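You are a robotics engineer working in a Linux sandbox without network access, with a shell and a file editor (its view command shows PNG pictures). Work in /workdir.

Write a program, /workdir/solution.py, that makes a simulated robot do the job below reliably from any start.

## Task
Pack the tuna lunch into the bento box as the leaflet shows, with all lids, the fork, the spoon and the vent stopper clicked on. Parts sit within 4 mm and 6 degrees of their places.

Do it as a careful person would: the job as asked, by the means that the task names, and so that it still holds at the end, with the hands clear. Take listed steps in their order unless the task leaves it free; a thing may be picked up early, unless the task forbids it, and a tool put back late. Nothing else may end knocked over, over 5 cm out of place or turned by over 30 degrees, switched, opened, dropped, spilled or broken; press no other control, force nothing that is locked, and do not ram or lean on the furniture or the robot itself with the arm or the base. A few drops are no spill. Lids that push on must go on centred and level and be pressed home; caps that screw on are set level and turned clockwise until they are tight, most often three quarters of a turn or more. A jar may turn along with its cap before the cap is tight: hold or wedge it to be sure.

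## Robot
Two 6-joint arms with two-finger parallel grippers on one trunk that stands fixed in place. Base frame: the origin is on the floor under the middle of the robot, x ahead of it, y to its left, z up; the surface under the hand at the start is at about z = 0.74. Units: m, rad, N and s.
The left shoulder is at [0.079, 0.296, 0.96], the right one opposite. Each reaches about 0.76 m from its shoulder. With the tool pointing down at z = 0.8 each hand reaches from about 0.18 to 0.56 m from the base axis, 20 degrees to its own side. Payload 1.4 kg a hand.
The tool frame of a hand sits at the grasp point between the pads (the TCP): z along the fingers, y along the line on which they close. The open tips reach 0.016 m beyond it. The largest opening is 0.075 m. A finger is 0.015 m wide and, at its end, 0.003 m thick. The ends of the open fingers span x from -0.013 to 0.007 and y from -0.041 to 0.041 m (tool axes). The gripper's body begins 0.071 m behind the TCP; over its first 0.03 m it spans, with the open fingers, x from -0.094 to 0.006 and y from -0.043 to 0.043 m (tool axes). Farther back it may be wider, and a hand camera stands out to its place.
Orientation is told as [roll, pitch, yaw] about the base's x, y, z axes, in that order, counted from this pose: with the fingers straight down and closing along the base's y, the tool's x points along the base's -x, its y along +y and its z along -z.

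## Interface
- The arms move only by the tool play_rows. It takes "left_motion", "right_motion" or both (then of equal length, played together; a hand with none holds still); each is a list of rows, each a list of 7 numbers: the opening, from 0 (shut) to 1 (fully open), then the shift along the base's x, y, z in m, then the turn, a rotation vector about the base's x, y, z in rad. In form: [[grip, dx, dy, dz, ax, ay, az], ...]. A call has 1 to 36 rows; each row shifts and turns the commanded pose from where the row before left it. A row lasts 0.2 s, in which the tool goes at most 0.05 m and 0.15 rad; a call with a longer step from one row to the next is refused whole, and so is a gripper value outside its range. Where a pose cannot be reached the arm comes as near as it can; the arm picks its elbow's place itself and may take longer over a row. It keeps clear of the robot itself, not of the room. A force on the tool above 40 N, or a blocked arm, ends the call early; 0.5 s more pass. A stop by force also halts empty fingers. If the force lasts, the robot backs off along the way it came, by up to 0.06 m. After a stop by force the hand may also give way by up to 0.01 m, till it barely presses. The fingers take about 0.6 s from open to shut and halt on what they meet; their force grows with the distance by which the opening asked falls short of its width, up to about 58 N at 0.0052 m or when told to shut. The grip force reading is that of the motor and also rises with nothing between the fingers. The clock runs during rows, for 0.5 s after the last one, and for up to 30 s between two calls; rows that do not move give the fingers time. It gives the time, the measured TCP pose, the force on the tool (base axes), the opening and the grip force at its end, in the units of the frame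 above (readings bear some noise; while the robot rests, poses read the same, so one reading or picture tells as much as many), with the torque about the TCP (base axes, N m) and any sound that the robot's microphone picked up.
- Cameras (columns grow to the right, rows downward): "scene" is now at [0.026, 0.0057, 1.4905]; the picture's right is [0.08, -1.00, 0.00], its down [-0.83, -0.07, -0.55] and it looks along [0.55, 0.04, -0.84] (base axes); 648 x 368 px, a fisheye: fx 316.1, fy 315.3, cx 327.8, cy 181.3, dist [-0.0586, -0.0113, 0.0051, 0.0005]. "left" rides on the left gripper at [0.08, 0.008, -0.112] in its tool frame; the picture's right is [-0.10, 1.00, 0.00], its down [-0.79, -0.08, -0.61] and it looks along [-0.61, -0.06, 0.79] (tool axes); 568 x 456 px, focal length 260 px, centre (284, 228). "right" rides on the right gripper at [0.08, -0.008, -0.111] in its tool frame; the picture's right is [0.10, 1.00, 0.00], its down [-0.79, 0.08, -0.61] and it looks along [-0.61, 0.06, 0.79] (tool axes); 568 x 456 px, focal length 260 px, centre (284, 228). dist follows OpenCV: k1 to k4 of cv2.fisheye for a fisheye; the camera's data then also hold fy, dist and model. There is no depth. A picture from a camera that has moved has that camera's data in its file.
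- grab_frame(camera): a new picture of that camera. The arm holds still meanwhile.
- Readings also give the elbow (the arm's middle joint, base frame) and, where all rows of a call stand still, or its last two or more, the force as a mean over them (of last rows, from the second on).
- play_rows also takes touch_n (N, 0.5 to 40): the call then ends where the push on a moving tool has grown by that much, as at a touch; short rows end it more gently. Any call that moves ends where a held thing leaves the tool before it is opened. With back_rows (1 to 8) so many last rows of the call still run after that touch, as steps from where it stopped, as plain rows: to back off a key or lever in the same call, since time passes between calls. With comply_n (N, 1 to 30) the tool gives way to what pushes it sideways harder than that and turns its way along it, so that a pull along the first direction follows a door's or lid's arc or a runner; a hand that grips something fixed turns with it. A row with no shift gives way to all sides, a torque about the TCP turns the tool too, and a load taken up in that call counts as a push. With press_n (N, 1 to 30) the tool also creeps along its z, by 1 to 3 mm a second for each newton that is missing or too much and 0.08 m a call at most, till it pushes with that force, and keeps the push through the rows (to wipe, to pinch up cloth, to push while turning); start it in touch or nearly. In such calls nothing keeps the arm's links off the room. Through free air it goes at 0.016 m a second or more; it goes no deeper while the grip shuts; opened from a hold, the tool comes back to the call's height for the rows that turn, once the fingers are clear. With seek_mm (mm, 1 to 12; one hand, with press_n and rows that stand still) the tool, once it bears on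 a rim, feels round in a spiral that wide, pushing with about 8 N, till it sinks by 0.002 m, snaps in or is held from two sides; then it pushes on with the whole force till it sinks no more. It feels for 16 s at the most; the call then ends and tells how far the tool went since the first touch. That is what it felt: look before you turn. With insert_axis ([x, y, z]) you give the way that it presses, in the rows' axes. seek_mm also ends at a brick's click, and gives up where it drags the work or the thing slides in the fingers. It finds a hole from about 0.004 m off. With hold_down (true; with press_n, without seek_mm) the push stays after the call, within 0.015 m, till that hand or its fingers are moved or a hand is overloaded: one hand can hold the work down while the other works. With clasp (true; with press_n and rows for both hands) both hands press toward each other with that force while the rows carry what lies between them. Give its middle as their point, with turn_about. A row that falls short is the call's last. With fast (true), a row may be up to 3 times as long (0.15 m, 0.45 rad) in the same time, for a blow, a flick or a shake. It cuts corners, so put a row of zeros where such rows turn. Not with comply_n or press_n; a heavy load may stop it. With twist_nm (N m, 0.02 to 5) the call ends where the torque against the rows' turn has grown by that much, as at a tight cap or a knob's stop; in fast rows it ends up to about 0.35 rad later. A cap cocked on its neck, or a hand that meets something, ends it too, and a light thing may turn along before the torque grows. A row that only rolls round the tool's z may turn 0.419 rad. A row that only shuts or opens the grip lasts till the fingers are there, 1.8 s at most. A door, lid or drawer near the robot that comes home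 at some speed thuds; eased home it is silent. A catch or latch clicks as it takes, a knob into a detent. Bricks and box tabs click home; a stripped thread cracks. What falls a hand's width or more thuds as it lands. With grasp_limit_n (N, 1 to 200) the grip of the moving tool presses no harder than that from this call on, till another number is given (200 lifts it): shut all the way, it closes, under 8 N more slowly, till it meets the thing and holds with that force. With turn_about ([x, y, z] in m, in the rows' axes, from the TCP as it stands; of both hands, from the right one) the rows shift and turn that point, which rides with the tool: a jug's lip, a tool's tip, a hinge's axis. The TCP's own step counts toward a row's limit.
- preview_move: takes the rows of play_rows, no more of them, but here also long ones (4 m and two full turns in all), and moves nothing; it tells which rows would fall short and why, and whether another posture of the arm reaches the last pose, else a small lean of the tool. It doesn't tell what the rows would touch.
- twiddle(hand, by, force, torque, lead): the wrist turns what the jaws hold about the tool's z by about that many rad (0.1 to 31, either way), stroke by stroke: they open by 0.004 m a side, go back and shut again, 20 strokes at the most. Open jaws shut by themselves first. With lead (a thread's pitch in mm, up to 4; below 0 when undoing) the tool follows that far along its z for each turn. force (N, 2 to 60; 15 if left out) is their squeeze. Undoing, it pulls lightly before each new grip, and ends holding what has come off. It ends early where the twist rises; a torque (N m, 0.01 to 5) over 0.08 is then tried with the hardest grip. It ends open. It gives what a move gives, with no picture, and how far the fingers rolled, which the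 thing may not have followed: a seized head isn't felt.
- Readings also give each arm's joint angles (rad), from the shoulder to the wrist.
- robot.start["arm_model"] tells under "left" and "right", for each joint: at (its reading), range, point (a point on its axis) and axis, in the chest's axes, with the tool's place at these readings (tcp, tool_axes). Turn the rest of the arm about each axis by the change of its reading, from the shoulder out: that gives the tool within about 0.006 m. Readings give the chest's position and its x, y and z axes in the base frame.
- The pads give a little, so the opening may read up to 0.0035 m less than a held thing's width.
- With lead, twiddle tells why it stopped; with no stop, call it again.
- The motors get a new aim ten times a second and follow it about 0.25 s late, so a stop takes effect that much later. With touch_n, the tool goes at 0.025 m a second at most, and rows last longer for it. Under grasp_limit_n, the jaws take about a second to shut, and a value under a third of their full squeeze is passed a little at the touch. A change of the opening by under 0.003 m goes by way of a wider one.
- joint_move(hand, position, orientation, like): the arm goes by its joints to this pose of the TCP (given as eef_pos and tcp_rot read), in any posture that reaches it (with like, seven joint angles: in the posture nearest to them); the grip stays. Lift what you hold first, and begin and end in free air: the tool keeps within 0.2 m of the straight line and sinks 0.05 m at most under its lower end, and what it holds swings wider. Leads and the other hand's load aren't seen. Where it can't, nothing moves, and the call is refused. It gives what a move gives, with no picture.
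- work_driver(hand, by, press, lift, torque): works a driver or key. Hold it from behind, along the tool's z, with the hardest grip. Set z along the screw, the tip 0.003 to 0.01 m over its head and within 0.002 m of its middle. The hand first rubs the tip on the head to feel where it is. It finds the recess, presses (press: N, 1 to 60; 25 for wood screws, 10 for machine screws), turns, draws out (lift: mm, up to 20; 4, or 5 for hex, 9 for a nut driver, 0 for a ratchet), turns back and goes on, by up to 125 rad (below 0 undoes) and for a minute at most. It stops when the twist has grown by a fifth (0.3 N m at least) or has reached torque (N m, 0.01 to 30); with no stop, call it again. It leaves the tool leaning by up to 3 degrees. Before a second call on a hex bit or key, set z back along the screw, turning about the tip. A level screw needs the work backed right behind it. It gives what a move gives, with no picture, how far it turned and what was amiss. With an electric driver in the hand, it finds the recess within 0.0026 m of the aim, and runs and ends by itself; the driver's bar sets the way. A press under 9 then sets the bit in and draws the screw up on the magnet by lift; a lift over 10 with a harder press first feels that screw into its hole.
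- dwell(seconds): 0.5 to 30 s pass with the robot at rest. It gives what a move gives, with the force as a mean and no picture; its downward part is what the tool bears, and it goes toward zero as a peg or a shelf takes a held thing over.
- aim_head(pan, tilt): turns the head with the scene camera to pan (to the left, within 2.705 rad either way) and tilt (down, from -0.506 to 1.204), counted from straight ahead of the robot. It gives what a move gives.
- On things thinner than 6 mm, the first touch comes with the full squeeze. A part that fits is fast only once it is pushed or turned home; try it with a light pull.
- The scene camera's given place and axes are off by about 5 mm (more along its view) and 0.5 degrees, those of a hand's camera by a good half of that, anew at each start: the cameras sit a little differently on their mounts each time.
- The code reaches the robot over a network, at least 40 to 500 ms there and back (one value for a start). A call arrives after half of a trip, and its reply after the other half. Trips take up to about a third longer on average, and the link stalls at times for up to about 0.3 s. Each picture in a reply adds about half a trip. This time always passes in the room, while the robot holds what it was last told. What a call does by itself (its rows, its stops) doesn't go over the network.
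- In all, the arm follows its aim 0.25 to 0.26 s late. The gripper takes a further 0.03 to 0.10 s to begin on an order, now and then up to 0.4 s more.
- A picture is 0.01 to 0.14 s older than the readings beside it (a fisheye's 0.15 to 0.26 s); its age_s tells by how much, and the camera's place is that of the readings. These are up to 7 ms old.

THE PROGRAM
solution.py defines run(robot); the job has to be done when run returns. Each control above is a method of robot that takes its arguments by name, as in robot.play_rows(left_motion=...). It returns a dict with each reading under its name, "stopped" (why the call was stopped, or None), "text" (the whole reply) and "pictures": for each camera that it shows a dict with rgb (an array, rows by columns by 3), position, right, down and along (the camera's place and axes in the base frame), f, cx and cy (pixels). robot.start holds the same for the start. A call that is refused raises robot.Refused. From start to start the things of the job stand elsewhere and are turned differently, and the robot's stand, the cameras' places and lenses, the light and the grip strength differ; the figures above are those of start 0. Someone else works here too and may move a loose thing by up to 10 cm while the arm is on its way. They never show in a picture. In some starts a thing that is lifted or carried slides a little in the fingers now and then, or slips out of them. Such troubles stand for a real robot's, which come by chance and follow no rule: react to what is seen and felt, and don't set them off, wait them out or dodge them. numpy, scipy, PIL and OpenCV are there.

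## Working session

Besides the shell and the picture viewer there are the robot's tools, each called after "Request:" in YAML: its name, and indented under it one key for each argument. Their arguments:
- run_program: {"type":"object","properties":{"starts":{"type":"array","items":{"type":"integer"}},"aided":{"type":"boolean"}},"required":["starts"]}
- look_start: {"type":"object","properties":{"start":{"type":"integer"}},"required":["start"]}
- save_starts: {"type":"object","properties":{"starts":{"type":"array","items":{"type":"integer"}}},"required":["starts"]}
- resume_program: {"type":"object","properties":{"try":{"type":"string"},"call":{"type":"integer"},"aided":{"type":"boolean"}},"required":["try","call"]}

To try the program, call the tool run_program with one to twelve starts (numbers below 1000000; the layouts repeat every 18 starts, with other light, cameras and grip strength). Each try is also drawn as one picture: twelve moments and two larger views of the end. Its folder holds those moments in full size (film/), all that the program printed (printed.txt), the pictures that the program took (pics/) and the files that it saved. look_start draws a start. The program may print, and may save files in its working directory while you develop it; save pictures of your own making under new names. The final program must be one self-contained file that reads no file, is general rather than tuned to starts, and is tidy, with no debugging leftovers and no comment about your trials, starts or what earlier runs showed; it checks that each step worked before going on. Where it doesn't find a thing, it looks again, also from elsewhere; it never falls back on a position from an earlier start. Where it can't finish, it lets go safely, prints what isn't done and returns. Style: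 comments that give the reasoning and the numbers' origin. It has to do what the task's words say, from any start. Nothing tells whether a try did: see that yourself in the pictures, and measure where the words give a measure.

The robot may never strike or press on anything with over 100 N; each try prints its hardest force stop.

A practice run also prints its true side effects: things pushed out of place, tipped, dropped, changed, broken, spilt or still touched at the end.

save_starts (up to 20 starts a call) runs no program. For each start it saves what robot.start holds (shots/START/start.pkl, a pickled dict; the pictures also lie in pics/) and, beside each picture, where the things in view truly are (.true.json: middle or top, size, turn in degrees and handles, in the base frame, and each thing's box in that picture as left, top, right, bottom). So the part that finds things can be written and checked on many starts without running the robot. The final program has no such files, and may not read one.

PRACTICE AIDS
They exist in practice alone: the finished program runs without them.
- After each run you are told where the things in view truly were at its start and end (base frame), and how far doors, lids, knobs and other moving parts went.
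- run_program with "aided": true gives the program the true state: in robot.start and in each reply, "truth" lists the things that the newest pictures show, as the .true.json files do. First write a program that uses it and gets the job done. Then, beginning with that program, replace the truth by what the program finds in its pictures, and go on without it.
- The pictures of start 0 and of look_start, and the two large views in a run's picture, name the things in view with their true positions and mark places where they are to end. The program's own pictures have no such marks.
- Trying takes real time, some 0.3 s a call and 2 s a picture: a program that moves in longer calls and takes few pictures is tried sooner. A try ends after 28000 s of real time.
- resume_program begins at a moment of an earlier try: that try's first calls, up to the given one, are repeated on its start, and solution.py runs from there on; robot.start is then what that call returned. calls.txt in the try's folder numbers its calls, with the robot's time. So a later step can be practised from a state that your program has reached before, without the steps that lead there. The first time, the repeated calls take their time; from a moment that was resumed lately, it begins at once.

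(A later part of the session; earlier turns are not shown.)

```bash
cd /workdir && cat src/e_belief.py src/f_grasp.py
```

```text
# ---------------------------------------------------------------- one Kalman filter for arms, cameras and parts

HANDS = ("left", "right")


def spread(shift, angle):
    return np.diag(np.r_[np.broadcast_to(shift, 3), np.broadcast_to(angle, 3)] ** 2)


class Belief:
    """Where everything truly is, and how sure that is.

    The readings are off by up to 6 degrees and 15 mm, almost wholly through errors that stay the
    same within a start: joint offsets, the arm's foot, the camera's mount, sag, and play in two
    joints. These are estimated along with the parts, so every picture of a part also calibrates
    the arm that took it. A part's pose is kept relative to what carries it.
    """

    def __init__(self, start):
        self.x, self.P = np.zeros(0), np.zeros((0, 0))
        self.slots, self.parent, self.nominal, self.shape = {}, {}, {}, {}
        self.kinematics = {hand: Kinematics(start, hand) for hand in HANDS}
        self.q, self.way, self.mount, self.q_seen = {}, {}, {}, {}
        self.head = np.eye(4)
        for hand in HANDS:
            reading = tool_reading(start, hand)
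            self.q[hand] = self.q_seen[hand] = self.kinematics[hand].angles(reading)[0]
            self.way[hand] = np.zeros(6)
            self.mount[hand] = inv(reading) @ View(start["pictures"][hand]).given
            self._add((hand, "joints"), np.diag(np.array([0.5, 1, 1, 3, 2, 3]) * DEG) ** 2)
            self._add((hand, "foot"), spread(3 * MM, 0.5 * DEG))
            self._add((hand, "mount"), spread(2.5 * MM, 0.25 * DEG))
            self._add((hand, "sag"), np.diag([0.02, 0.02, 0.05]) ** 2)
            self._add((hand, "rest"), self.REST)
        self._add("scene", spread([0.005, 0.005, 0.008], 0.5 * DEG))

    REST = spread(0.6 * MM, 0.15 * DEG)  # what the error model leaves over; it changes with posture
    PLAY = np.array([0.11, 0.01, 0, 0.01, 0.035, 0.01]) * DEG  # how far each link trails its motor
    SAG = np.array([-0.025, -0.01, -0.05])  # rad per m of lever, at shoulder, elbow and wrist

    def _add(self, key, covariance):
        if key not in self.slots:
            self.slots[key] = slice(len(self.x), len(self.x) + len(covariance))
            self.x, self.P = np.pad(self.x, (0, len(covariance))), np.pad(self.P, (0, len(covariance)))
        k = self.slots[key]
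        self.x[k], self.P[k], self.P[:, k] = 0, 0, 0
        self.P[k, k] = covariance

    def _get(self, key):
        return self.x[self.slots[key]]

    def note_reading(self, hand, reading):
        q = self.kinematics[hand].angles(reading)[0]
        change = q - self.q[hand]
        change[np.abs(change) < 0.08 * DEG] = 0
        self.way[hand] = np.clip(self.way[hand] + change / (0.12 * DEG), -1, 1)
        self.q[hand] = q

    def note_posture(self, hand):
        """Let the unmodelled error drift by how far the arm has gone since its last picture."""
        kept = np.exp(-norm((self.q[hand] - self.q_seen[hand]) * [1, 1, 1, 0.7, 0.7, 0.5]) / 0.8 - 0.03)
        k = self.slots[hand, "rest"]
        self.x[k] *= kept
        self.P[k] *= kept
        self.P[:, k] *= kept
        self.P[k, k] += (1 - kept ** 2) * self.REST
        self.q_seen[hand] = self.q[hand]

    def tool(self, hand, q=None):
        """The true tool pose at the present (or other) joint readings."""
        arm = self.kinematics[hand]
        q = self.q[hand] if q is None else q
        T, axes, points = arm.chain(q)
        levers = np.cross(axes[1:4], apply(T, [-0.03, 0, -0.13]) - points[1:4])[:, 2]
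        true = q + self._get((hand, "joints")) - self.PLAY * self.way[hand]
        true[1:4] += levers * (self.SAG + self._get((hand, "sag")))
        return moved(twist(self._get((hand, "foot")), arm.foot) @ arm.chain(true)[0], self._get((hand, "rest")))

    def reading_for(self, hand, T):
        """The pose that the readings have to show for the tool to be truly at T."""
        reading = T
        for _ in range(4):
            reading = moved(reading, difference(T, self.tool(hand, self.kinematics[hand].angles(reading)[0])))
        return reading

    def reach(self, hand, tools):
        """Joint readings for many true tool poses, and their room to the limits; good to about a degree."""
        arm = self.kinematics[hand]
        return arm.angles(inv(twist(self._get((hand, "foot")), arm.foot)) @ tools, self._get((hand, "joints")))

    def pose(self, name):
        """Pose of a part, of a hand, or of a camera such as ("left", "camera")."""
        if name is None:
            return np.eye(4)
        if name in HANDS:
            return self.tool(name)
        if name == ("scene", "camera"):
            return self.head @ twist(self._get("scene"))
        if isinstance(name, tuple):
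            return self.tool(name[0]) @ self.mount[name[0]] @ twist(self._get((name[0], "mount")))
        return self.pose(self.parent[name]) @ self.nominal[name] @ twist(self._get(name), self.shape[name].middle)

    def _keys(self, name):
        if name is None:
            return []
        if name in HANDS:
            return [(name, part) for part in ("joints", "foot", "sag", "rest")]
        if isinstance(name, tuple):
            return ["scene"] if name[0] == "scene" else self._keys(name[0]) + [(name[0], "mount")]
        return self._keys(self.parent[name]) + [name]

    def relative(self, frame, name):
        """Pose of a part in a frame, and its Jacobian (shift of the part's middle, turn) by the state."""
        middle = flat(*self.shape[name].middle) if name in self.shape else np.eye(4)
        T = inv(self.pose(frame)) @ self.pose(name)
        J = np.zeros((6, len(self.x)))
        for key in set(self._keys(frame)) ^ set(self._keys(name)):  # what both share cancels out
            for i in range(self.slots[key].start, self.slots[key].stop):
                self.x[i] += 1e-6
                other = inv(self.pose(frame)) @ self.pose(name)
                self.x[i] -= 1e-6
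                change = (other[:3, :3] - T[:3, :3]) @ T[:3, :3].T
                J[:, i] = np.r_[((other - T) @ middle)[:3, 3], change[2, 1], change[0, 2], change[1, 0]] / 1e-6
        return T, J

    def covariance(self, frame, name):
        T, J = self.relative(frame, name)
        return T, J @ self.P @ J.T + spread(1e-5, 1e-4)

    def observe(self, frame, name, measured, information):
        """Take in a measured pose of a part in a frame. Large corrections are linearised twice."""
        middle = flat(*self.shape[name].middle) if name in self.shape else np.eye(4)
        before = self.x.copy()
        for _ in range(3):
            T, J = self.relative(frame, name)
            miss = difference(measured @ middle, T @ middle) + J @ (self.x - before)
            gain = self.P @ J.T @ np.linalg.solve(np.eye(6) + information @ J @ self.P @ J.T, information)
            step, self.x = before + gain @ miss - self.x, before + gain @ miss
            if np.abs(step).max() < 0.02:
                break
        self.P -= gain @ J @ self.P
        self.P = (self.P + self.P.T) / 2

    def put(self, name, shape, T, covariance, parent=None):
        """Start a part afresh at T in its parent's frame. The covariance is in the part's own axes."""
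        self.shape[name], self.parent[name], self.nominal[name] = shape, parent, T
        self._add(name, covariance)

    def attach(self, name, parent):
        """From now on the part goes with another parent; what is known about it stays."""
        T, J = self.relative(parent, name)
        A = np.eye(len(self.x))
        A[self.slots[name]] = np.kron(np.eye(2), T[:3, :3].T) @ J
        self.P = A @ self.P @ A.T
        self.x[self.slots[name]] = 0
        self.parent[name], self.nominal[name] = parent, T

    def forget(self, name):
        self.parent.pop(name, None)

    def loosen(self, name, covariance):
        self.P[self.slots[name], self.slots[name]] += covariance



# ---------------------------------------------------------------- the gripper's bulk, and the ways to hold each part

WIDEST = 75 * MM
# A finger, in mm of the tool frame: z, how far it flares toward -x there, and its thickness.
FINGER = ((16, -6, 3.1), (0, -22, 5.6), (-20, -39, 10.9), (-35, -62, 17), (-42, -94, 20), (-60, -94, 20))
# Body, motor, camera bracket and camera as ranges of x, y and z.
BULK = (((-94, 6), (-43, 43), (-101, -57)), ((-74, -14), (-30, 30), (-200, -101)),
        ((-14, 70), (-16, 16), (-135, -105)), ((64, 92), (-21, 21), (-130, -96)))


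BODY = Shape(*[Solid(DARK, oblong(np.ptp(x) / 2, np.ptp(y) / 2, at=(np.mean(x), 0)), *z, weight=0) for x, y, z in BULK])


class Gripper:
    """Convex pieces that enclose the gripper at an opening given in mm."""

    def __init__(self, gap):
        pieces = [[(x, side * (gap / 2 + y), z) for z, flare, thick in pair for x in (5.3, flare) for y in (0, thick)]
                  for side in (-1, 1) for pair in itertools.pairwise(FINGER)]
        pieces = np.array(pieces + [list(itertools.product(*ranges)) for ranges in BULK]) * MM
        self.planes = np.float32([np.unique(np.round(ConvexHull(p).equations, 6), axis=0)[:6] for p in pieces])
        self.corners = np.unique(pieces.reshape(-1, 3), axis=0)
        self.hull = self.corners[ConvexHull(self.corners).vertices]
        shares = np.linspace(0, 1, 5)[:, None]
        self.points = np.unique(np.vstack([p[i] + shares * (p[i ^ bit] - p[i]) for p in pieces
                                           for i in range(8) for bit in (1, 2, 4)]).round(5), axis=0)
        # The robot itself reckons with a gripper that is up to 6 mm wider on each side.
        self.swollen = self.points + np.outer(np.sign(self.points[:, 1]) * ramp(np.abs(self.points[:, 1]), 0.021, 0.04), [0, 0.006, 0])

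    def distance(self, points):
        """About how far points, given in the tool frame, lie from the gripper."""
        planes = self.planes.reshape(-1, 4)
        outside = np.float32(points) @ planes[:, :3].T + planes[:, 3]
        return outside.reshape(*outside.shape[:-1], len(self.planes), 6).max(-1).min(-1)

    def clearance(self, tool, things):
        """The least distance to any of these (shape, pose), counted up to 20 mm."""
        least, middle = 0.02, apply(tool, [0, 0, -0.07])
        for shape, T in things:
            if norm(apply(T, shape.middle) - middle) < shape.radius + 0.16:
                points = apply(inv(tool) @ T, shape.edges[:, :3])
                points = points[(points[:, 2] < 0.03) & (np.abs(points[:, 1]) < 0.075) & (np.abs(points[:, 0]) < 0.11)]
                least = min(least, self.distance(points).min(initial=1))
                points = apply(inv(T) @ tool, self.points)
                points = points[((points > shape.low - 0.01) & (points < shape.high + 0.01)).all(1)]
                least = min(least, shape.distance(points).min() if len(points) else 1)
        return least


@functools.lru_cache(maxsize=64)
def _gripper(gap):
    return Gripper(gap)


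def gripper(gap):
    return _gripper(round(min(gap, WIDEST) / MM))


def room_clearance(points):
    """Distance from the robot's platform (its front at x = 0.167, its top at z = 0.89), the arms' feet and the wall."""
    x, y, z = np.moveaxis(points, -1, 0)
    platform = np.maximum(np.maximum(x - 0.167, z - 0.893), np.abs(y) - 0.41)
    feet = np.maximum(np.hypot(x - 0.079, np.abs(y) - 0.296) - 0.05, z - 1.0)
    return np.minimum(np.minimum(platform, feet), y - WALL)


BODY_MARGIN = 2.5 * MM


def body_room(belief, hand, tool, points):
    """How far points that ride on the tool are from the robot's body: truly, and by the readings, as the robot judges it."""
    return min(room_clearance(apply(T, points)).min() for T in (tool, belief.reading_for(hand, tool)))


# For each part: its width between the fingers; places along it to take it by; heights of the
# fingertips above its bottom, the firmest first (all in mm); and the squeeze in N.
Hold = collections.namedtuple("Hold", "width places tips force")
HOLDS = {"long divider": Hold(3, (0, -35, 60, -70, 85, -105, 110), (28, 37), 50),
         "short divider": Hold(3, (0, -20, 20, -36, 36), (28, 38), 50),
         "ice pack": Hold(54, (0, -12, 12), (4, 7.5), 30),
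         "tub": Hold(54, (0, -12, 12), (12, 19), 25),
         "tub lid": Hold(58.8, (0, -12, 12), (2, 3.5), 40),
         **{pot: Hold(39.4, (0,), (19, 25, 31), 25) for pot in POTS},
         **{pot + " lid": Hold(45.5, (0,), (2, 3.5), 40) for pot in POTS},
         "crackers": Hold(50, (0,), (22, 30), 20),
         "lid": Hold(13.6, (0, -15, 15), (15, 22), 50),
         "spoon": Hold(12, (-21, -12, -30), (0, 1.5), 45),
         "fork": Hold(12, (-21, -12, -30), (0, 1.5), 45),
         "stopper": Hold(15.6, (0,), (7, 9), 35)}
STUBBY = (*POTS, "crackers", "stopper")  # these can lie on their sides
PAD = np.array([0, 0, 12 * MM])  # the middle of the fingertips' pads


def grasp_width(name, grasp):
    return SHAPES[name].high[2] if abs(grasp[2, 1]) > 0.7 else HOLDS[name].width * MM


def from_above(name, hold, leans, lie=np.eye(4)):
    """Tool poses in the frame of a part that lies at `lie`, closing along y, and what speaks against each of them.

    Of grasps that the part's symmetry turns into each other only one is listed.
    """
    fingers, found = gripper(hold.width * MM + 2 * MM), []
    tips = fingers.corners[fingers.corners[:, 2] >= 0]
    for yaw in (0, np.pi) if turns_of(name) == 1 or name in DIVIDERS else (0,):
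        for place, (k, tip), lean in itertools.product(hold.places, enumerate(hold.tips), leans):
            T = hand_pose((place * MM, 0, 0), yaw, lean * DEG) @ flat(*-PAD)
            T = inv(lie) @ shifted(T, UP * (tip * MM - apply(T, tips)[:, 2].min()))
            # The fingers are to miss ribs and the like also if they land 10 mm off.
            if fingers.clearance(T, [(SHAPES[name], flat(x * 5 * MM)) for x in range(-2, 3) if not x or name in DIVIDERS]) > 0.2 * MM:
                found.append((T, 0.3 * k + abs(place - hold.places[0]) / (150 if name in DIVIDERS else 50)
                              + 0.6 * (lean * DEG) ** 2 + 0.1 * abs(lean * DEG)))
    return found


@functools.lru_cache(maxsize=2)
def grasps(name):
    hold = HOLDS[name]
    found = from_above(name, hold, range(-30, 91, 15) if name in DIVIDERS else range(-30, 71, 10))
    if name in STUBBY:
        # To be stood up again, a thing that has fallen over is taken across its axis from any side.
        for lean, back in itertools.product([*range(-180, -30, 10), *range(80, 180, 10)], (0, 2.5 * MM)):
            found.append((hand_pose((0, 0, (hold.tips[0] + 3.5) * MM), 0, lean * DEG) @ flat(*-PAD - UP * back), 0.8 + 100 * back))
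    return [np.array(column) for column in zip(*found)]


def rescue_grasps(name):
    """Grasps for a divider that lies flat, across its edges, and for any other part that lies upside down."""
    hold, height = HOLDS[name], SHAPES[name].high[2]
    if name in DIVIDERS:
        hold = hold._replace(width=height / MM, tips=(0,))
        found = [grasp for s in (-1, 1) for grasp in from_above(
            name, hold, (0, -10, 10), pose(turn([s * np.pi / 2, 0, 0]), (0, s * height / 2, 1.5 * MM)))]
    else:
        if turns_of(name) < 4:  # both hands close the same way, so each keeps to one end
            hold = hold._replace(places=(hold.places[0] - 25, hold.places[0] + 25))
        found = from_above(name, hold, range(-30, 51, 10), pose(turn([np.pi, 0, 0]), UP * height))
    return [np.array(column) for column in zip(*found)]


def hands_in_way(name, firsts, seconds):
    """For each two grasps, what speaks against holding a part by both at once; infinity if the hands come within 12 mm."""

    def gaps(ones, others):
        hand, points = gripper(grasp_width(name, ones[0]) + 0.017), gripper(grasp_width(name, others[0]) + 0.017).points
        points = points[points[:, 1] >= 0] if ones is others else points  # both are symmetric about the plate then
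        return np.array([hand.distance(points @ (inv(T) @ others)[:, :3, :3].transpose(0, 2, 1)
                                       + (inv(T) @ others)[:, None, :3, 3]).min(1) for T in ones])

    gap = gaps(firsts, seconds)
    gap = np.minimum(gap, (gap if firsts is seconds else gaps(seconds, firsts)).T)
    return np.float32(np.where(gap > 0.012, 1.3 * np.clip(1 - gap / 0.045, 0, 1), np.inf))


@functools.lru_cache(maxsize=2)
def shared_holds(name):
    poses = grasps(name)[0]
    return hands_in_way(name, poses, poses)
```

```bash
cd /workdir && cat src/g_plan.py
```

```text
# ---------------------------------------------------------------- planning the way of one part to its seat

FROM, SEAT, PUT_DOWN, HAND_OVER, DRAG = range(5)
Leg = collections.namedtuple("Leg", "hand grasp kind pose opening short")


class Route:
    """Finds the best grasps to take a part to its seat.

    One hand often can't do it alone, as the wrist's roll and the reach are limited. The part is
    then put down on a bare spot and taken anew; dividers, which can't stand, change hands in the
    air. Reach is worked out for all stops at once, collisions only for ways that look best.
    """

    STOPOVER = 1.6  # the cost of one more grasp; a lean of 45 degrees costs about 0.45

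    def __init__(self, belief, ground, name, shunned=()):
        self.belief, self.ground, self.name, self.shunned = belief, ground, name, shunned
        self.shape, self.width, self.seat = SHAPES[name], HOLDS[name].width * MM, SEATS[name]
        self.things = [(SHAPES[n], belief.pose(n)) for n in belief.parent if n != name]
        self.now = belief.pose(name)
        self.holder = belief.parent[name] if belief.parent[name] in HANDS else None
        self.grasps, self.doubts = grasps(name)
        self.regular = len(self.grasps)  # those that follow serve for the first leg only
        if self.holder:
            self.grasps = np.r_[self.grasps, [inv(self.now) @ belief.pose(self.holder)]]
            self.doubts = np.r_[self.doubts, 0]
        self.spins = [flat(yaw=2 * np.pi * k / self.seat.turns) for k in range(self.seat.turns)]

    def find(self):
        """The legs of the best way from the pick (unless it is held) to the seat, or at least to a better place."""
        goal = self.belief.pose(self.seat.base) @ self.seat.pose
        begin, end = (FROM, [(self.now @ spin, 0.0) for spin in self.spins]), (SEAT, [(goal @ s, 0.0) for s in self.spins])
        cost, legs = self._best([begin, end])
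        if cost < self.STOPOVER + 0.6:
            return legs
        stops = [end, *self._stopovers()]
        cost, legs = self._best([begin, *stops])
        if self.holder:
            legs = legs or self.down()
        elif legs is None:
            cost, legs = self._best([(FROM, self._askew()), *stops])
        if cost > 3 * self.STOPOVER and not self.holder and (places := self._drags()):
            cost, legs = min((cost, legs), self._best([(DRAG, places), *stops]), key=lambda found: found[0])
        trace("cost", cost)
        if legs is None and self.name not in ("lid", "stopper") and (self.holder or tilt_of(self.now) > 50 * DEG):
            legs = self._rescue(begin, stops)
        return legs

    def down(self):
        """The best leg by which the part in hand can be put down anywhere, in a list; or None."""
        places = [place for kind, variants in self._stopovers() for place in variants if kind == PUT_DOWN]
        return self._best([(FROM, [(self.now, 0.0)]), (PUT_DOWN, places)])[1] if places else None

    def _rescue(self, begin, stops):
        """One hand lifts an overturned part as it lies and holds it out; the other takes it from its top."""
        if not self.holder:
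            self.grasps, self.doubts = map(np.concatenate, zip(grasps(self.name), rescue_grasps(self.name)))
        if self.seat.turns >= 4:  # the fingers of the two hands cross
            self.grasps[:self.regular] = flat(yaw=np.pi / 2) @ self.grasps[:self.regular]
        eighths = np.arange(8) * np.pi / 4
        held_out = [(HAND_OVER, [(flat(x, 0, TABLE + 0.19, yaw) @ pose(turn([0, tilt, 0])) @ flat(yaw=roll), 0.0)])
                    for x in (0.32, 0.42) for yaw in eighths for tilt in eighths[1:4] for roll in eighths]
        if self.name not in DIVIDERS:
            stops = [(PUT_DOWN, [place for _, variants in stops[1:] for place in variants if tilt_of(place[0]) < DEG][::5])]
        return self._best([begin, *stops, *held_out])[1] if stops[0][1] else None

    def _drags(self):
        """Places to which a low part can be drawn along with a fingertip, if the fingers have no room where it lies."""
        if self.shape.high[2] > 0.02 or self.name == "stopper" or tilt_of(self.now) > 5 * DEG or self.now[2, 3] > TABLE + 0.016:
            return []
        free, places = self.ground.free_spots(self.things, (self.shape, self.now)), []
        outline = apply(self.now, self.shape.edges[::3, :3])
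        at_first = self.ground.at(free, outline)
        for angle, distance in itertools.product(np.arange(16) * np.pi / 8, (0.015, 0.03, 0.045, 0.06)):
            shift = distance * np.array([np.cos(angle), np.sin(angle), 0])
            room = np.array([self.ground.at(free, outline + shift * share) for share in np.linspace(0, 1, 7)[1:]])
            if room[-1].min() > 0.004 and (room >= np.minimum(at_first.min(), 0.003)).all():
                places += [(shifted(self.now, shift) @ spin, 1.5 + 10 * distance + np.exp(-room[-1].min() / 0.012))
                           for spin in self.spins]
        return places

    def _askew(self):
        """At the edge of the reach the fingers may come in turned; the part falls into line as they shut."""
        about = apply(self.now, self.shape.middle)
        axis = self.now[:3, 0 if self.name in DIVIDERS else 2]
        return [(twist(np.r_[0, 0, 0, axis * angle * DEG], about) @ self.now @ spin, abs(angle) / 10)
                for angle in range(-30, 31, 5) for spin in self.spins]

    def _stopovers(self):
        yaws, name = np.arange(24) * np.pi / 12, self.name
        if name in DIVIDERS:
            return [(HAND_OVER, [(flat(x, y, TABLE + 0.16, yaw), 0.0)])
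                    for x in (0.3, 0.38, 0.46) for y in (-0.08, 0.0, 0.08) for yaw in yaws]
        if name == "lid":  # it is too large for the table, but lies well across the box's rim
            box = self.belief.pose("box")
            return [(PUT_DOWN, [(box @ flat(0, 0, SHAPES["box"].high[2], yaw), 0.2 * abs(np.cos(yaw)))])
                    for yaw in yaws if abs(np.sin(yaw)) > 0.4]
        ways = [[(stance(name), 0.0)]]
        if tilt_of(self.now) > 50 * DEG and name in STUBBY:
            # Let go with a small lean, it falls upright. Only the stopper may be laid on its side.
            lean = (12 if name == "stopper" else 25) * DEG
            ways[0] += [(stance(name, s * lean * k / 2), 0.3 * k) for s in (-1, 1) for k in (1, 2)]
            if name == "stopper":
                ways += [[(stance(name, np.pi / 2 + a * DEG), abs(a) / 20) for a in (-10, 0, 10)]] * 24
        free, stops = self.ground.free_spots(self.things), []
        outline = self.shape.solids[0].edges[::3, :3] if len(self.shape.solids) == 1 else self.shape.corners
        for spot in self._spots(free):
            for k, way in enumerate(ways):
                for yaw in yaws[:24 // self.seat.turns] if k == 0 else yaws[k - 1:k]:
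                    T = flat(*spot, yaw)
                    room = self.ground.at(free, apply(T, np.vstack([outline, outline / 2]))).min()
                    if room > 0.005:
                        spins = self.spins if k == 0 else self.spins[:1]
                        stops.append((PUT_DOWN, [(T @ spin @ lie, cost + 0.5 * np.exp(-room / 0.012))
                                                 for spin in spins for lie, cost in way]))
        return stops

    def _spots(self, free):
        """The roomiest point of each 45 mm square, nearest first to where the part has to pass."""
        spots, size = [], 15
        for i, j in itertools.product(range(30, 150, size), range(130, 470, size)):
            cell = np.unravel_index(np.argmax(np.minimum(free[i:i + size, j:j + size], 0.08)), (size, size))
            if free[i + cell[0], j + cell[1]] > self.width / 2 + 0.005:
                spot = self.ground.points[i + cell[0], j + cell[1]]
                spots.append(np.r_[spot[:2], self.ground.height(spot)])
        side = 0.0 if self.name not in ("spoon", "fork", "stopper") else 0.2
        return sorted(spots, key=lambda p: norm((p[:2] - [0.3, side]) * [0.7, 1]))[:8 if self.name == "stopper" else 30]

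    def _reach_costs(self, hand, poses, kinds):
        """Costs (grasps x poses) from the joints' room and the tilt, infinite where it plainly can't be done."""
        tools = poses[None] @ self.grasps[:, None]
        costs = np.full(tools.shape[:2], np.inf, np.float32)
        k = np.nonzero(tools[..., 2, 2] < 0.1)
        for lift in (0.0, 1.0):
            raised = tools[k]
            raised[:, 2, 3] += lift * np.array([0.03, self.seat.entry + 0.015, 0.02, 0.0, 0.03])[kinds[k[1]]]
            q, room = self.belief.reach(hand, raised)
            # With the elbow bent by under 15 degrees, its friction reads as 40 N on the tool and stops the arm.
            strain = 0.7 * np.exp(-room / 0.1) + 1.5 * ramp(q[:, 2], 23 * DEG, 12 * DEG)
            costs[k] = np.where(room > 0.025, np.maximum(strain, costs[k] if lift else 0), np.inf)
            k = tuple(index[room > 0.025] for index in k)
        tools = tools[k]
        hull = gripper(self.width + 0.008).hull @ tools[:, :3, :3].transpose(0, 2, 1) + tools[:, None, :3, 3]
        near = room_clearance(hull).min(1)
        costs[k] += np.where((hull[..., 2].min(1) > TABLE - 0.003) & (near > BODY_MARGIN),
                             np.clip(1 - near / 0.03, 0, 1) + 0.3 * np.abs(tools[:, 2, 1]), np.inf)
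        # At a handover each wrist stays on its own side.
        aside = (tools[:, 1, 3] - 0.15 * tools[:, 1, 2] - poses[k[1], 1, 3]) * (1 if hand == "left" else -1)
        costs[k] += (kinds[k[1]] == HAND_OVER) * 3 * ramp(aside, 0.1, -0.02)
        for other, tool, cost in self.shunned:  # tries that went wrong
            if other == hand:
                costs[k] += cost * (np.abs(tools - tool)[:, :3, :3].max((1, 2)) < 0.45) * (
                    norm((tools - tool)[:, :3, 3]) < 0.03)
        return costs

    def _collision_cost(self, hand, grasp, T, kind):
        """What the surroundings add to a stop's cost; how wide the fingers may open; how far above it to let go."""
        tool, width = T @ self.grasps[grasp], grasp_width(self.name, self.grasps[grasp])
        if kind == HAND_OVER:
            return 0.0, width + (0.027 if self.name in DIVIDERS else 0.017), 0
        reading = self.belief.reading_for(hand, tool)
        if self.belief.kinematics[hand].angles(reading)[1] < 0.017:
            return np.inf, 0, 0
        itself = [(self.shape, self.now if kind == FROM else T)]
        # Where the hand has no room, a part may be let go when it is half way down its guides.
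        lifts = np.array([0, 0.25, 0.5]) * self.seat.entry if kind == SEAT and self.seat.entry > 0.02 else (0,)
        best = np.inf, 0, 0
        margins = (2.5, 1.5) if kind == SEAT else (16, 12, 9) if self.name in DIVIDERS else (9, 6, 4)
        for lift, margin in itertools.product(lifts, np.array(margins) * MM):
            opening, raised = min(width + 2 * margin, WIDEST), shifted(tool, UP * lift)
            hand_shape = gripper(opening)
            if min(room_clearance(apply(P, hand_shape.swollen)).min() for P in (tool, reading)) < BODY_MARGIN:
                continue
            corners = apply(raised, hand_shape.corners)
            above = corners[:, 2] - self.ground.height(corners)
            tips = hand_shape.corners[:, 2] > 0.01
            if kind != SEAT:
                # Where the part itself lies, the map may not know the height.
                above = np.minimum(above, corners[:, 2] - apply(T, self.shape.corners)[:, 2].min() + 0.002 + tips * 0.002)
            gap = min(hand_shape.clearance(raised, self.things), (above + tips * 0.006).min(), above.min() * 8 + 0.004)
            own = hand_shape.clearance(tool, itself) if kind == FROM else margin
            if gap > 0.5 * MM and own > 1.5 * MM:
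                cost = np.clip(1 - gap / 0.008, 0, 1) ** 2 + 40 * lift + np.clip(
                    1 - min(own, margin) / (2.5 * MM if kind == SEAT else 8 * MM), 0, 1)
                best = min(best, (cost, opening, lift))
                if gap > 0.005:
                    break
        return best

    def _best(self, stops):
        kinds = np.array([kind for kind, _ in stops])
        first = np.cumsum([0] + [len(variants) for _, variants in stops])
        poses = np.array([T for _, variants in stops for T, _ in variants])
        extra = np.float32([cost for _, variants in stops for _, cost in variants])
        costs = np.array([self._reach_costs(hand, poses, np.repeat(kinds, np.diff(first))) for hand in HANDS])
        costs += extra + np.float32(self.doubts)[:, None] / 2
        if self.holder:
            costs[:, :, :first[1]] = np.inf
            costs[1 - HANDS.index(self.holder), -1] = np.inf
        best = np.minimum.reduceat(costs, first[:-1], axis=2)
        pairs, openings = self._pairs() if HAND_OVER in kinds else None, {}
        for _ in range(600):
            cost, path = self._cheapest(best, kinds, pairs)
            if path is None:
                break
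            path = [(h, g, n, first[n] + np.argmin(costs[h, g, first[n]:first[n + 1]])) for h, g, n in path]
            if all(step in openings for step in path):
                return cost, [Leg(HANDS[h], self.grasps[g], kinds[n], poses[m], *openings[h, g, n, m])
                              for h, g, n, m in path]
            for h, g, n, m in set(path) - set(openings):
                more, *openings[h, g, n, m] = self._collision_cost(HANDS[h], g, poses[m], kinds[n])
                costs[h, g, m] += more
                best[h, g, n] = costs[h, g, first[n]:first[n + 1]].min()
        return np.inf, None

    def _pairs(self):
        """What a change from each grasp to each regular one costs at a handover."""
        pairs = np.full((len(self.grasps), self.regular), np.inf, np.float32)
        if self.name in DIVIDERS:
            pairs[:self.regular] = shared_holds(self.name)
        if len(self.grasps) > self.regular:
            pairs[self.regular:] = hands_in_way(self.name, self.grasps[self.regular:], self.grasps[:self.regular])
        return pairs

    def _cheapest(self, best, kinds, pairs):
        """Shortest path over (hand, grasp, stop). values[k]: the cost to finish with k more grasps."""
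        values, onward = [best[:, :, SEAT]], []
        for _ in range(3 if len(kinds) > 2 else 0):
            taken = best[:, :self.regular, 2:] + values[-1][:, :self.regular, None]
            if pairs is None:
                rest = np.broadcast_to(taken.min((0, 1)), best[:, :, 2:].shape)
            else:
                rest = np.array([(pairs[:, live, None] + taken[1 - h, live]).min(1, initial=np.inf) for h in (0, 1)
                                 for live in [np.flatnonzero(np.isfinite(taken[1 - h]).any(1))]])
            onward.append((taken, best[:, :, 2:] + rest + self.STOPOVER))
            values.append(onward[-1][1].min(2))
        begin = best[:, :, FROM].copy()
        if self.holder:
            begin[HANDS.index(self.holder), -1] = 0
        totals = np.array(values) + begin
        if np.isinf(totals.min()):
            return np.inf, None
        level, h, g = np.unravel_index(np.argmin(totals), totals.shape)
        path = [] if self.holder else [(h, g, FROM)]
        for taken, given in onward[:level][::-1]:
            n = np.argmin(given[h, g])
            path.append((h, g, n + 2))
            if pairs is None:
                h, g = np.unravel_index(np.argmin(taken[:, :, n]), taken.shape[:2])
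            else:
                h, g = 1 - h, np.argmin(pairs[g] + taken[1 - h, :, n])
            path.append((h, g, n + 2))
        return totals.min(), path + [(h, g, SEAT)]
```

```bash
cd /workdir && cat src/h_arm.py
```

```text
# ---------------------------------------------------------------- moving one arm

class Trouble(Exception):
    """A step didn't go as planned, and is tried again."""


class Slipped(Trouble):
    """The part in hand has fallen."""

    def __init__(self, arm):
        super().__init__("it slipped out of the fingers")
        self.arm = arm


class Arm:
    """Leads one hand along true poses, making up for the soft joints' sag and friction."""

    FRICTION = np.array([0.11, 0.26, 0.2, 0.22, 0.18, 0.13]) * DEG  # most of the lag by which a joint trails
    STIFFNESS = np.array([75, 75, 75, 10, 10, 10])  # N m per rad, from pressing on the table
    TOUCH = 4.0  # N; in free air the upward force reads within 3 N of zero
    # Out of the scene camera's sight of the table; the right hand keeps away from the wall.
    PARKED = {"left": hand_pose((0.12, 0.58, 0.98), 1.35), "right": hand_pose((0.21, -0.41, 1.0), -0.75)}

    def __init__(self, robot, belief, hand):
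        self.robot, self.belief, self.hand = robot, belief, hand
        self.kinematics = belief.kinematics[hand]
        self.command = tool_reading(robot.start, hand)
        self.bias, self.way = np.zeros(6), np.zeros(6)
        self.gap = self.opening = min(robot.start[hand + "_finger_gap"], WIDEST)
        self.held, self.held_gap, self.parked, self.clicks, self.force = None, 0.0, False, 0, np.zeros(3)
        self.clock = 0.0

    def tool(self):
        return self.belief.tool(self.hand)

    def in_hand(self):
        return inv(self.tool()) @ self.belief.pose(self.held)

    def _note(self, reply):
        for hand in HANDS:
            self.belief.note_reading(hand, tool_reading(reply, hand))
        self.gap, self.force = reply[self.hand + "_finger_gap"], np.array(reply[self.hand + "_contact_force"])
        sounds = " ".join(re.findall(r"heard:(.*)", reply["text"]))
        self.clicks += len(re.findall(r"snap|click", sounds)) - sounds.count("pop")  # a pop is a catch letting go
        trace_reply(self, reply)
        self.clock = reply["time_s"]

    def _play(self, commands, rest=2, stride=0.045, **options):
        """Send commanded poses as rows, with some still rows at the end. Gives the reason of a stop."""
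        self.parked, commands = False, [*commands, *commands[-1:] * rest]
        while commands:
            rows = []
            while commands and len(rows) < 36:
                step = difference(commands[0], self.command)
                count = int(max(norm(step[:3]) / stride, norm(step[3:]) / 0.14)) + 1
                rows.append([self.opening / WIDEST, *map(float, step / count)])
                self.command = commands.pop(0) if count == 1 else moved(self.command, step / count)
            reply = self.robot.play_rows(**{self.hand + "_motion": rows}, **options)
            self._note(reply)
            stopped = reply["stopped"] or ("a pose was out of reach" if "out of reach" in reply["text"] else None)
            if stopped:
                self._regain_command(reply)
            if self.held and ("left the tool" in (stopped or "") or self.gap < self.held_gap - min(0.004, 0.6 * self.held_gap)):
                raise Slipped(self)
            if stopped:
                return stopped
        return None

    def _regain_command(self, reply):
        """After a stop the robot's commanded pose is unknown; a move by the joints to where the arm is sets it."""
        arm = self.kinematics
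        self.command = arm.chain(np.clip(self.belief.q[self.hand] + self.bias, arm.low + 0.01, arm.high - 0.01))[0]
        try:
            self._note(self.robot.joint_move(
                hand=self.hand, position=self.command[:3, 3].tolist(), like=list(reply[self.hand + "_joint angles"]),
                orientation=Rotation.from_matrix(self.command[:3, :3] @ FINGERS_DOWN).as_euler("xyz").tolist()))
        except self.robot.Refused as refusal:
            trace("REFUSED", str(refusal))
            self.command = tool_reading(reply, self.hand)

    def yielding(self, q, push):
        """How far the joints give under a downward push (N) of the fingertips."""
        reached, axes, points = self.kinematics.chain(q)
        return -push * np.cross(axes, apply(reached, PAD) - points)[:, 2] / self.STIFFNESS

    def follow(self, tools, free=True, push=0.0, **options):
        """Go through true tool poses. In free air the error left at the end is learned as bias.

        A command straight below the hand would also shove sideways, as the joints yield unequally.
        So a push is made by leading each joint on by just as much as it yields.
        """
        arm, commands, q = self.kinematics, [], self.belief.q[self.hand]
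        for T in tools:
            before, q = q, np.clip(arm.angles(self.belief.reading_for(self.hand, T))[0], arm.low + 0.01, arm.high - 0.01)
            self.way = np.clip(self.way + (q - before) / (0.2 * DEG), -1, 1)
            command = q + self.bias + self.FRICTION * self.way + self.yielding(q, push)
            commands.append(arm.chain(np.clip(command, arm.low + 0.005, arm.high - 0.005))[0])
        stopped = self._play(commands, **options)
        trace_move(self, q, free, push)
        error = q - self.belief.q[self.hand]
        if free and not stopped and self.force[2] < self.TOUCH and np.abs(error).max() < 6 * DEG:
            # Small errors are half scatter, so they are learned by half only.
            self.bias = np.clip(self.bias + error * (0.5 + 0.4 * ramp(np.abs(error), 0.2 * DEG, 0.6 * DEG)), -0.1, 0.1)
        return stopped

    def line(self, T, step=0.015, start=None):
        start = self.tool() if start is None else start
        way = difference(T, start)
        count = int(max(norm(way[:3]) / step, norm(way[3:]) / (5 * step))) + 1
        return [moved(start, way * (k + 1) / count) for k in range(count)]

    def glide(self, T, **options):
        return self.follow(self.line(T, 0.012), **options)

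    def nudge(self, T, **options):
        """A short, slow move."""
        return self.follow([T], **{"rest": 1, "stride": 0.005, **options})

    def aside(self, T, way=UP):
        """How far the hand is from the line through T along `way`."""
        miss = (self.tool() - T)[:3, 3]
        return norm(miss - way * (miss @ way))

    def creep(self, T, distances, way=UP, within=0.7 * MM):
        """Near T in short steps. Going one way only, the joints keep the same friction, so it is learned."""
        for distance in distances:
            self.nudge(shifted(T, way * distance))
        for _ in range(3):
            if self.aside(T, way) > within and self.force @ way < self.TOUCH:
                self.nudge(shifted(T, way * distances[-1]))

    def feel(self, T, way=UP, near=1.2 * MM):
        """Go on to T where something may be in the way; gives how far the hand stays short of it.

        Friction alone can hold the hand back by 8 mm, so the command is led on until a force shows,
        or until the wrist gives way sideways, which it does by 2 mm for each newton when the hand leans.
        """
        lead, allowed = 0.0, self.aside(T, way) + 0.003
        for _ in range(8):
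            stopped = self.nudge(shifted(T, -way * lead), free=False)
            short = (self.tool() - T)[:3, 3] @ way
            if stopped or short < near or self.force @ way > self.TOUCH or lead + short > 0.016 or self.aside(T, way) > allowed:
                break
            lead += np.clip(short, 0.003, 0.005)
        return short

    def set_fingers(self, opening, force=None):
        self.opening = min(opening, WIDEST)
        self._play([self.command], 1, **({"grasp_limit_n": force} if force else {}))

    def bulk(self):
        """Points that enclose the hand and what it holds, in the tool frame."""
        points = gripper(max(self.gap, self.opening)).corners
        if self.held:
            points = np.vstack([points, apply(self.in_hand(), SHAPES[self.held].corners)])
        return points

    def room(self, T):
        return body_room(self.belief, self.hand, T, np.vstack([self.bulk(), gripper(max(self.gap, self.opening)).swollen]))

    def skeleton(self, tool):
        """Balls (middles and radii) along the arm, the hand and what it holds, with the hand at a pose."""
        joints = self.kinematics.chain(self.belief.reach(self.hand, tool)[0])[2]
        links = np.linspace(joints[1:4], joints[2:5], 6).reshape(-1, 3)
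        points = gripper(self.gap).points[::4]
        if self.held:
            points = np.vstack([points, apply(self.in_hand(), SHAPES[self.held].edges[::8, :3])])
        return np.vstack([links, apply(tool, points)]), np.r_[np.full(len(links), 0.05), np.full(len(points), 0.005)]

    def apart(self, tools, skeleton):
        """How near this arm comes to the other one on a way through these poses."""
        return min((cdist(points, skeleton[0]) - radii[:, None] - skeleton[1]).min() for points, radii in map(self.skeleton, tools))

    def _eased(self, T, least):
        """Draw a pose toward the shoulder until the joints have this much room, and then away from the robot's body."""
        inward = unit(np.r_[self.kinematics.foot[:2] - T[:2, 3], 0])
        trials = np.array([shifted(T, inward * k * 0.004) for k in range(25)])
        T = trials[np.argmax(self.belief.reach(self.hand, trials)[1] > least)]
        return shifted(T, [np.clip(BODY_MARGIN - self.room(T), 0, 0.015), 0, 0])

    def path(self, T, floor):
        """Rise till all that moves is above `floor`, swing round the shoulder, and come down to T."""
        arm, points = self.kinematics, self.bulk()

        def raised(P):
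            P = shifted(P, UP * max(0, floor - apply(P, points)[:, 2].min()))
            for _ in range(14):
                if self.room(P) > BODY_MARGIN + 0.006:
                    break
                P = shifted(P, [0.005, 0, 0.005])
            return P

        start = self.tool()
        A, B = raised(start), raised(T)
        (qa, qb), wrists = self.belief.reach(self.hand, np.array([A, B]))[0], [apply(P, -arm.tcp) - arm.foot for P in (A, B)]
        # The turn about the vertical goes the way that keeps the roll joint within its range.
        change = B[:3, :3] @ A[:3, :3].T
        about = np.arctan2(change[1, 0] - change[0, 1], change[0, 0] + change[1, 1])
        about += 2 * np.pi * np.round(((qb - qa) @ [1, 0, 0, 0, 0, -1] - about) / (2 * np.pi))
        tip = turn_vector(turn([0, 0, -about]) @ change)
        count = int(max(norm((B - A)[:3, 3]) / 0.03, abs(about) / 0.12, norm(tip) / 0.1, abs(qb[0] - qa[0]) / 0.08)) + 1
        path = self.line(A, 0.02) if norm((A - start)[:3, 3]) > 2 * MM else []
        for s in (np.arange(count) + 1) / count:
            R = turn([0, 0, s * about]) @ turn(s * tip) @ A[:3, :3]
            azimuth, out = qa[0] + s * (qb[0] - qa[0]), (1 - s) * norm(wrists[0][:2]) + s * norm(wrists[1][:2])
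            p = arm.foot + out * np.array([np.cos(azimuth), np.sin(azimuth), 0]) + R @ arm.tcp
            path.append(raised(pose(R, (p[0], p[1], (1 - s) * A[2, 3] + s * B[2, 3]))))
        path += self.line(T, 0.015, B)
        least = min(0.07, *self.belief.reach(self.hand, np.array([start, T]))[1] - 0.005)
        return [self._eased(P, max(least, 0.01)) for P in path[:-1]] + [T]

    def travel(self, T, floor, opening=None):
        """Go to a pose over everything. If the arm is stopped, it takes a higher way."""
        self.opening = self.opening if opening is None else min(opening, WIDEST)
        for higher in (0.0, 0.02, 0.05):
            stopped = self.follow(self.path(T, floor + higher), rest=3)
            if norm(difference(self.tool(), T) * [1, 1, 1, 0.2, 0.2, 0.2]) < (0.012 if stopped else 0.035):
                return
        raise Trouble("the arm didn't get there: " + (stopped or "it stays short"))
```

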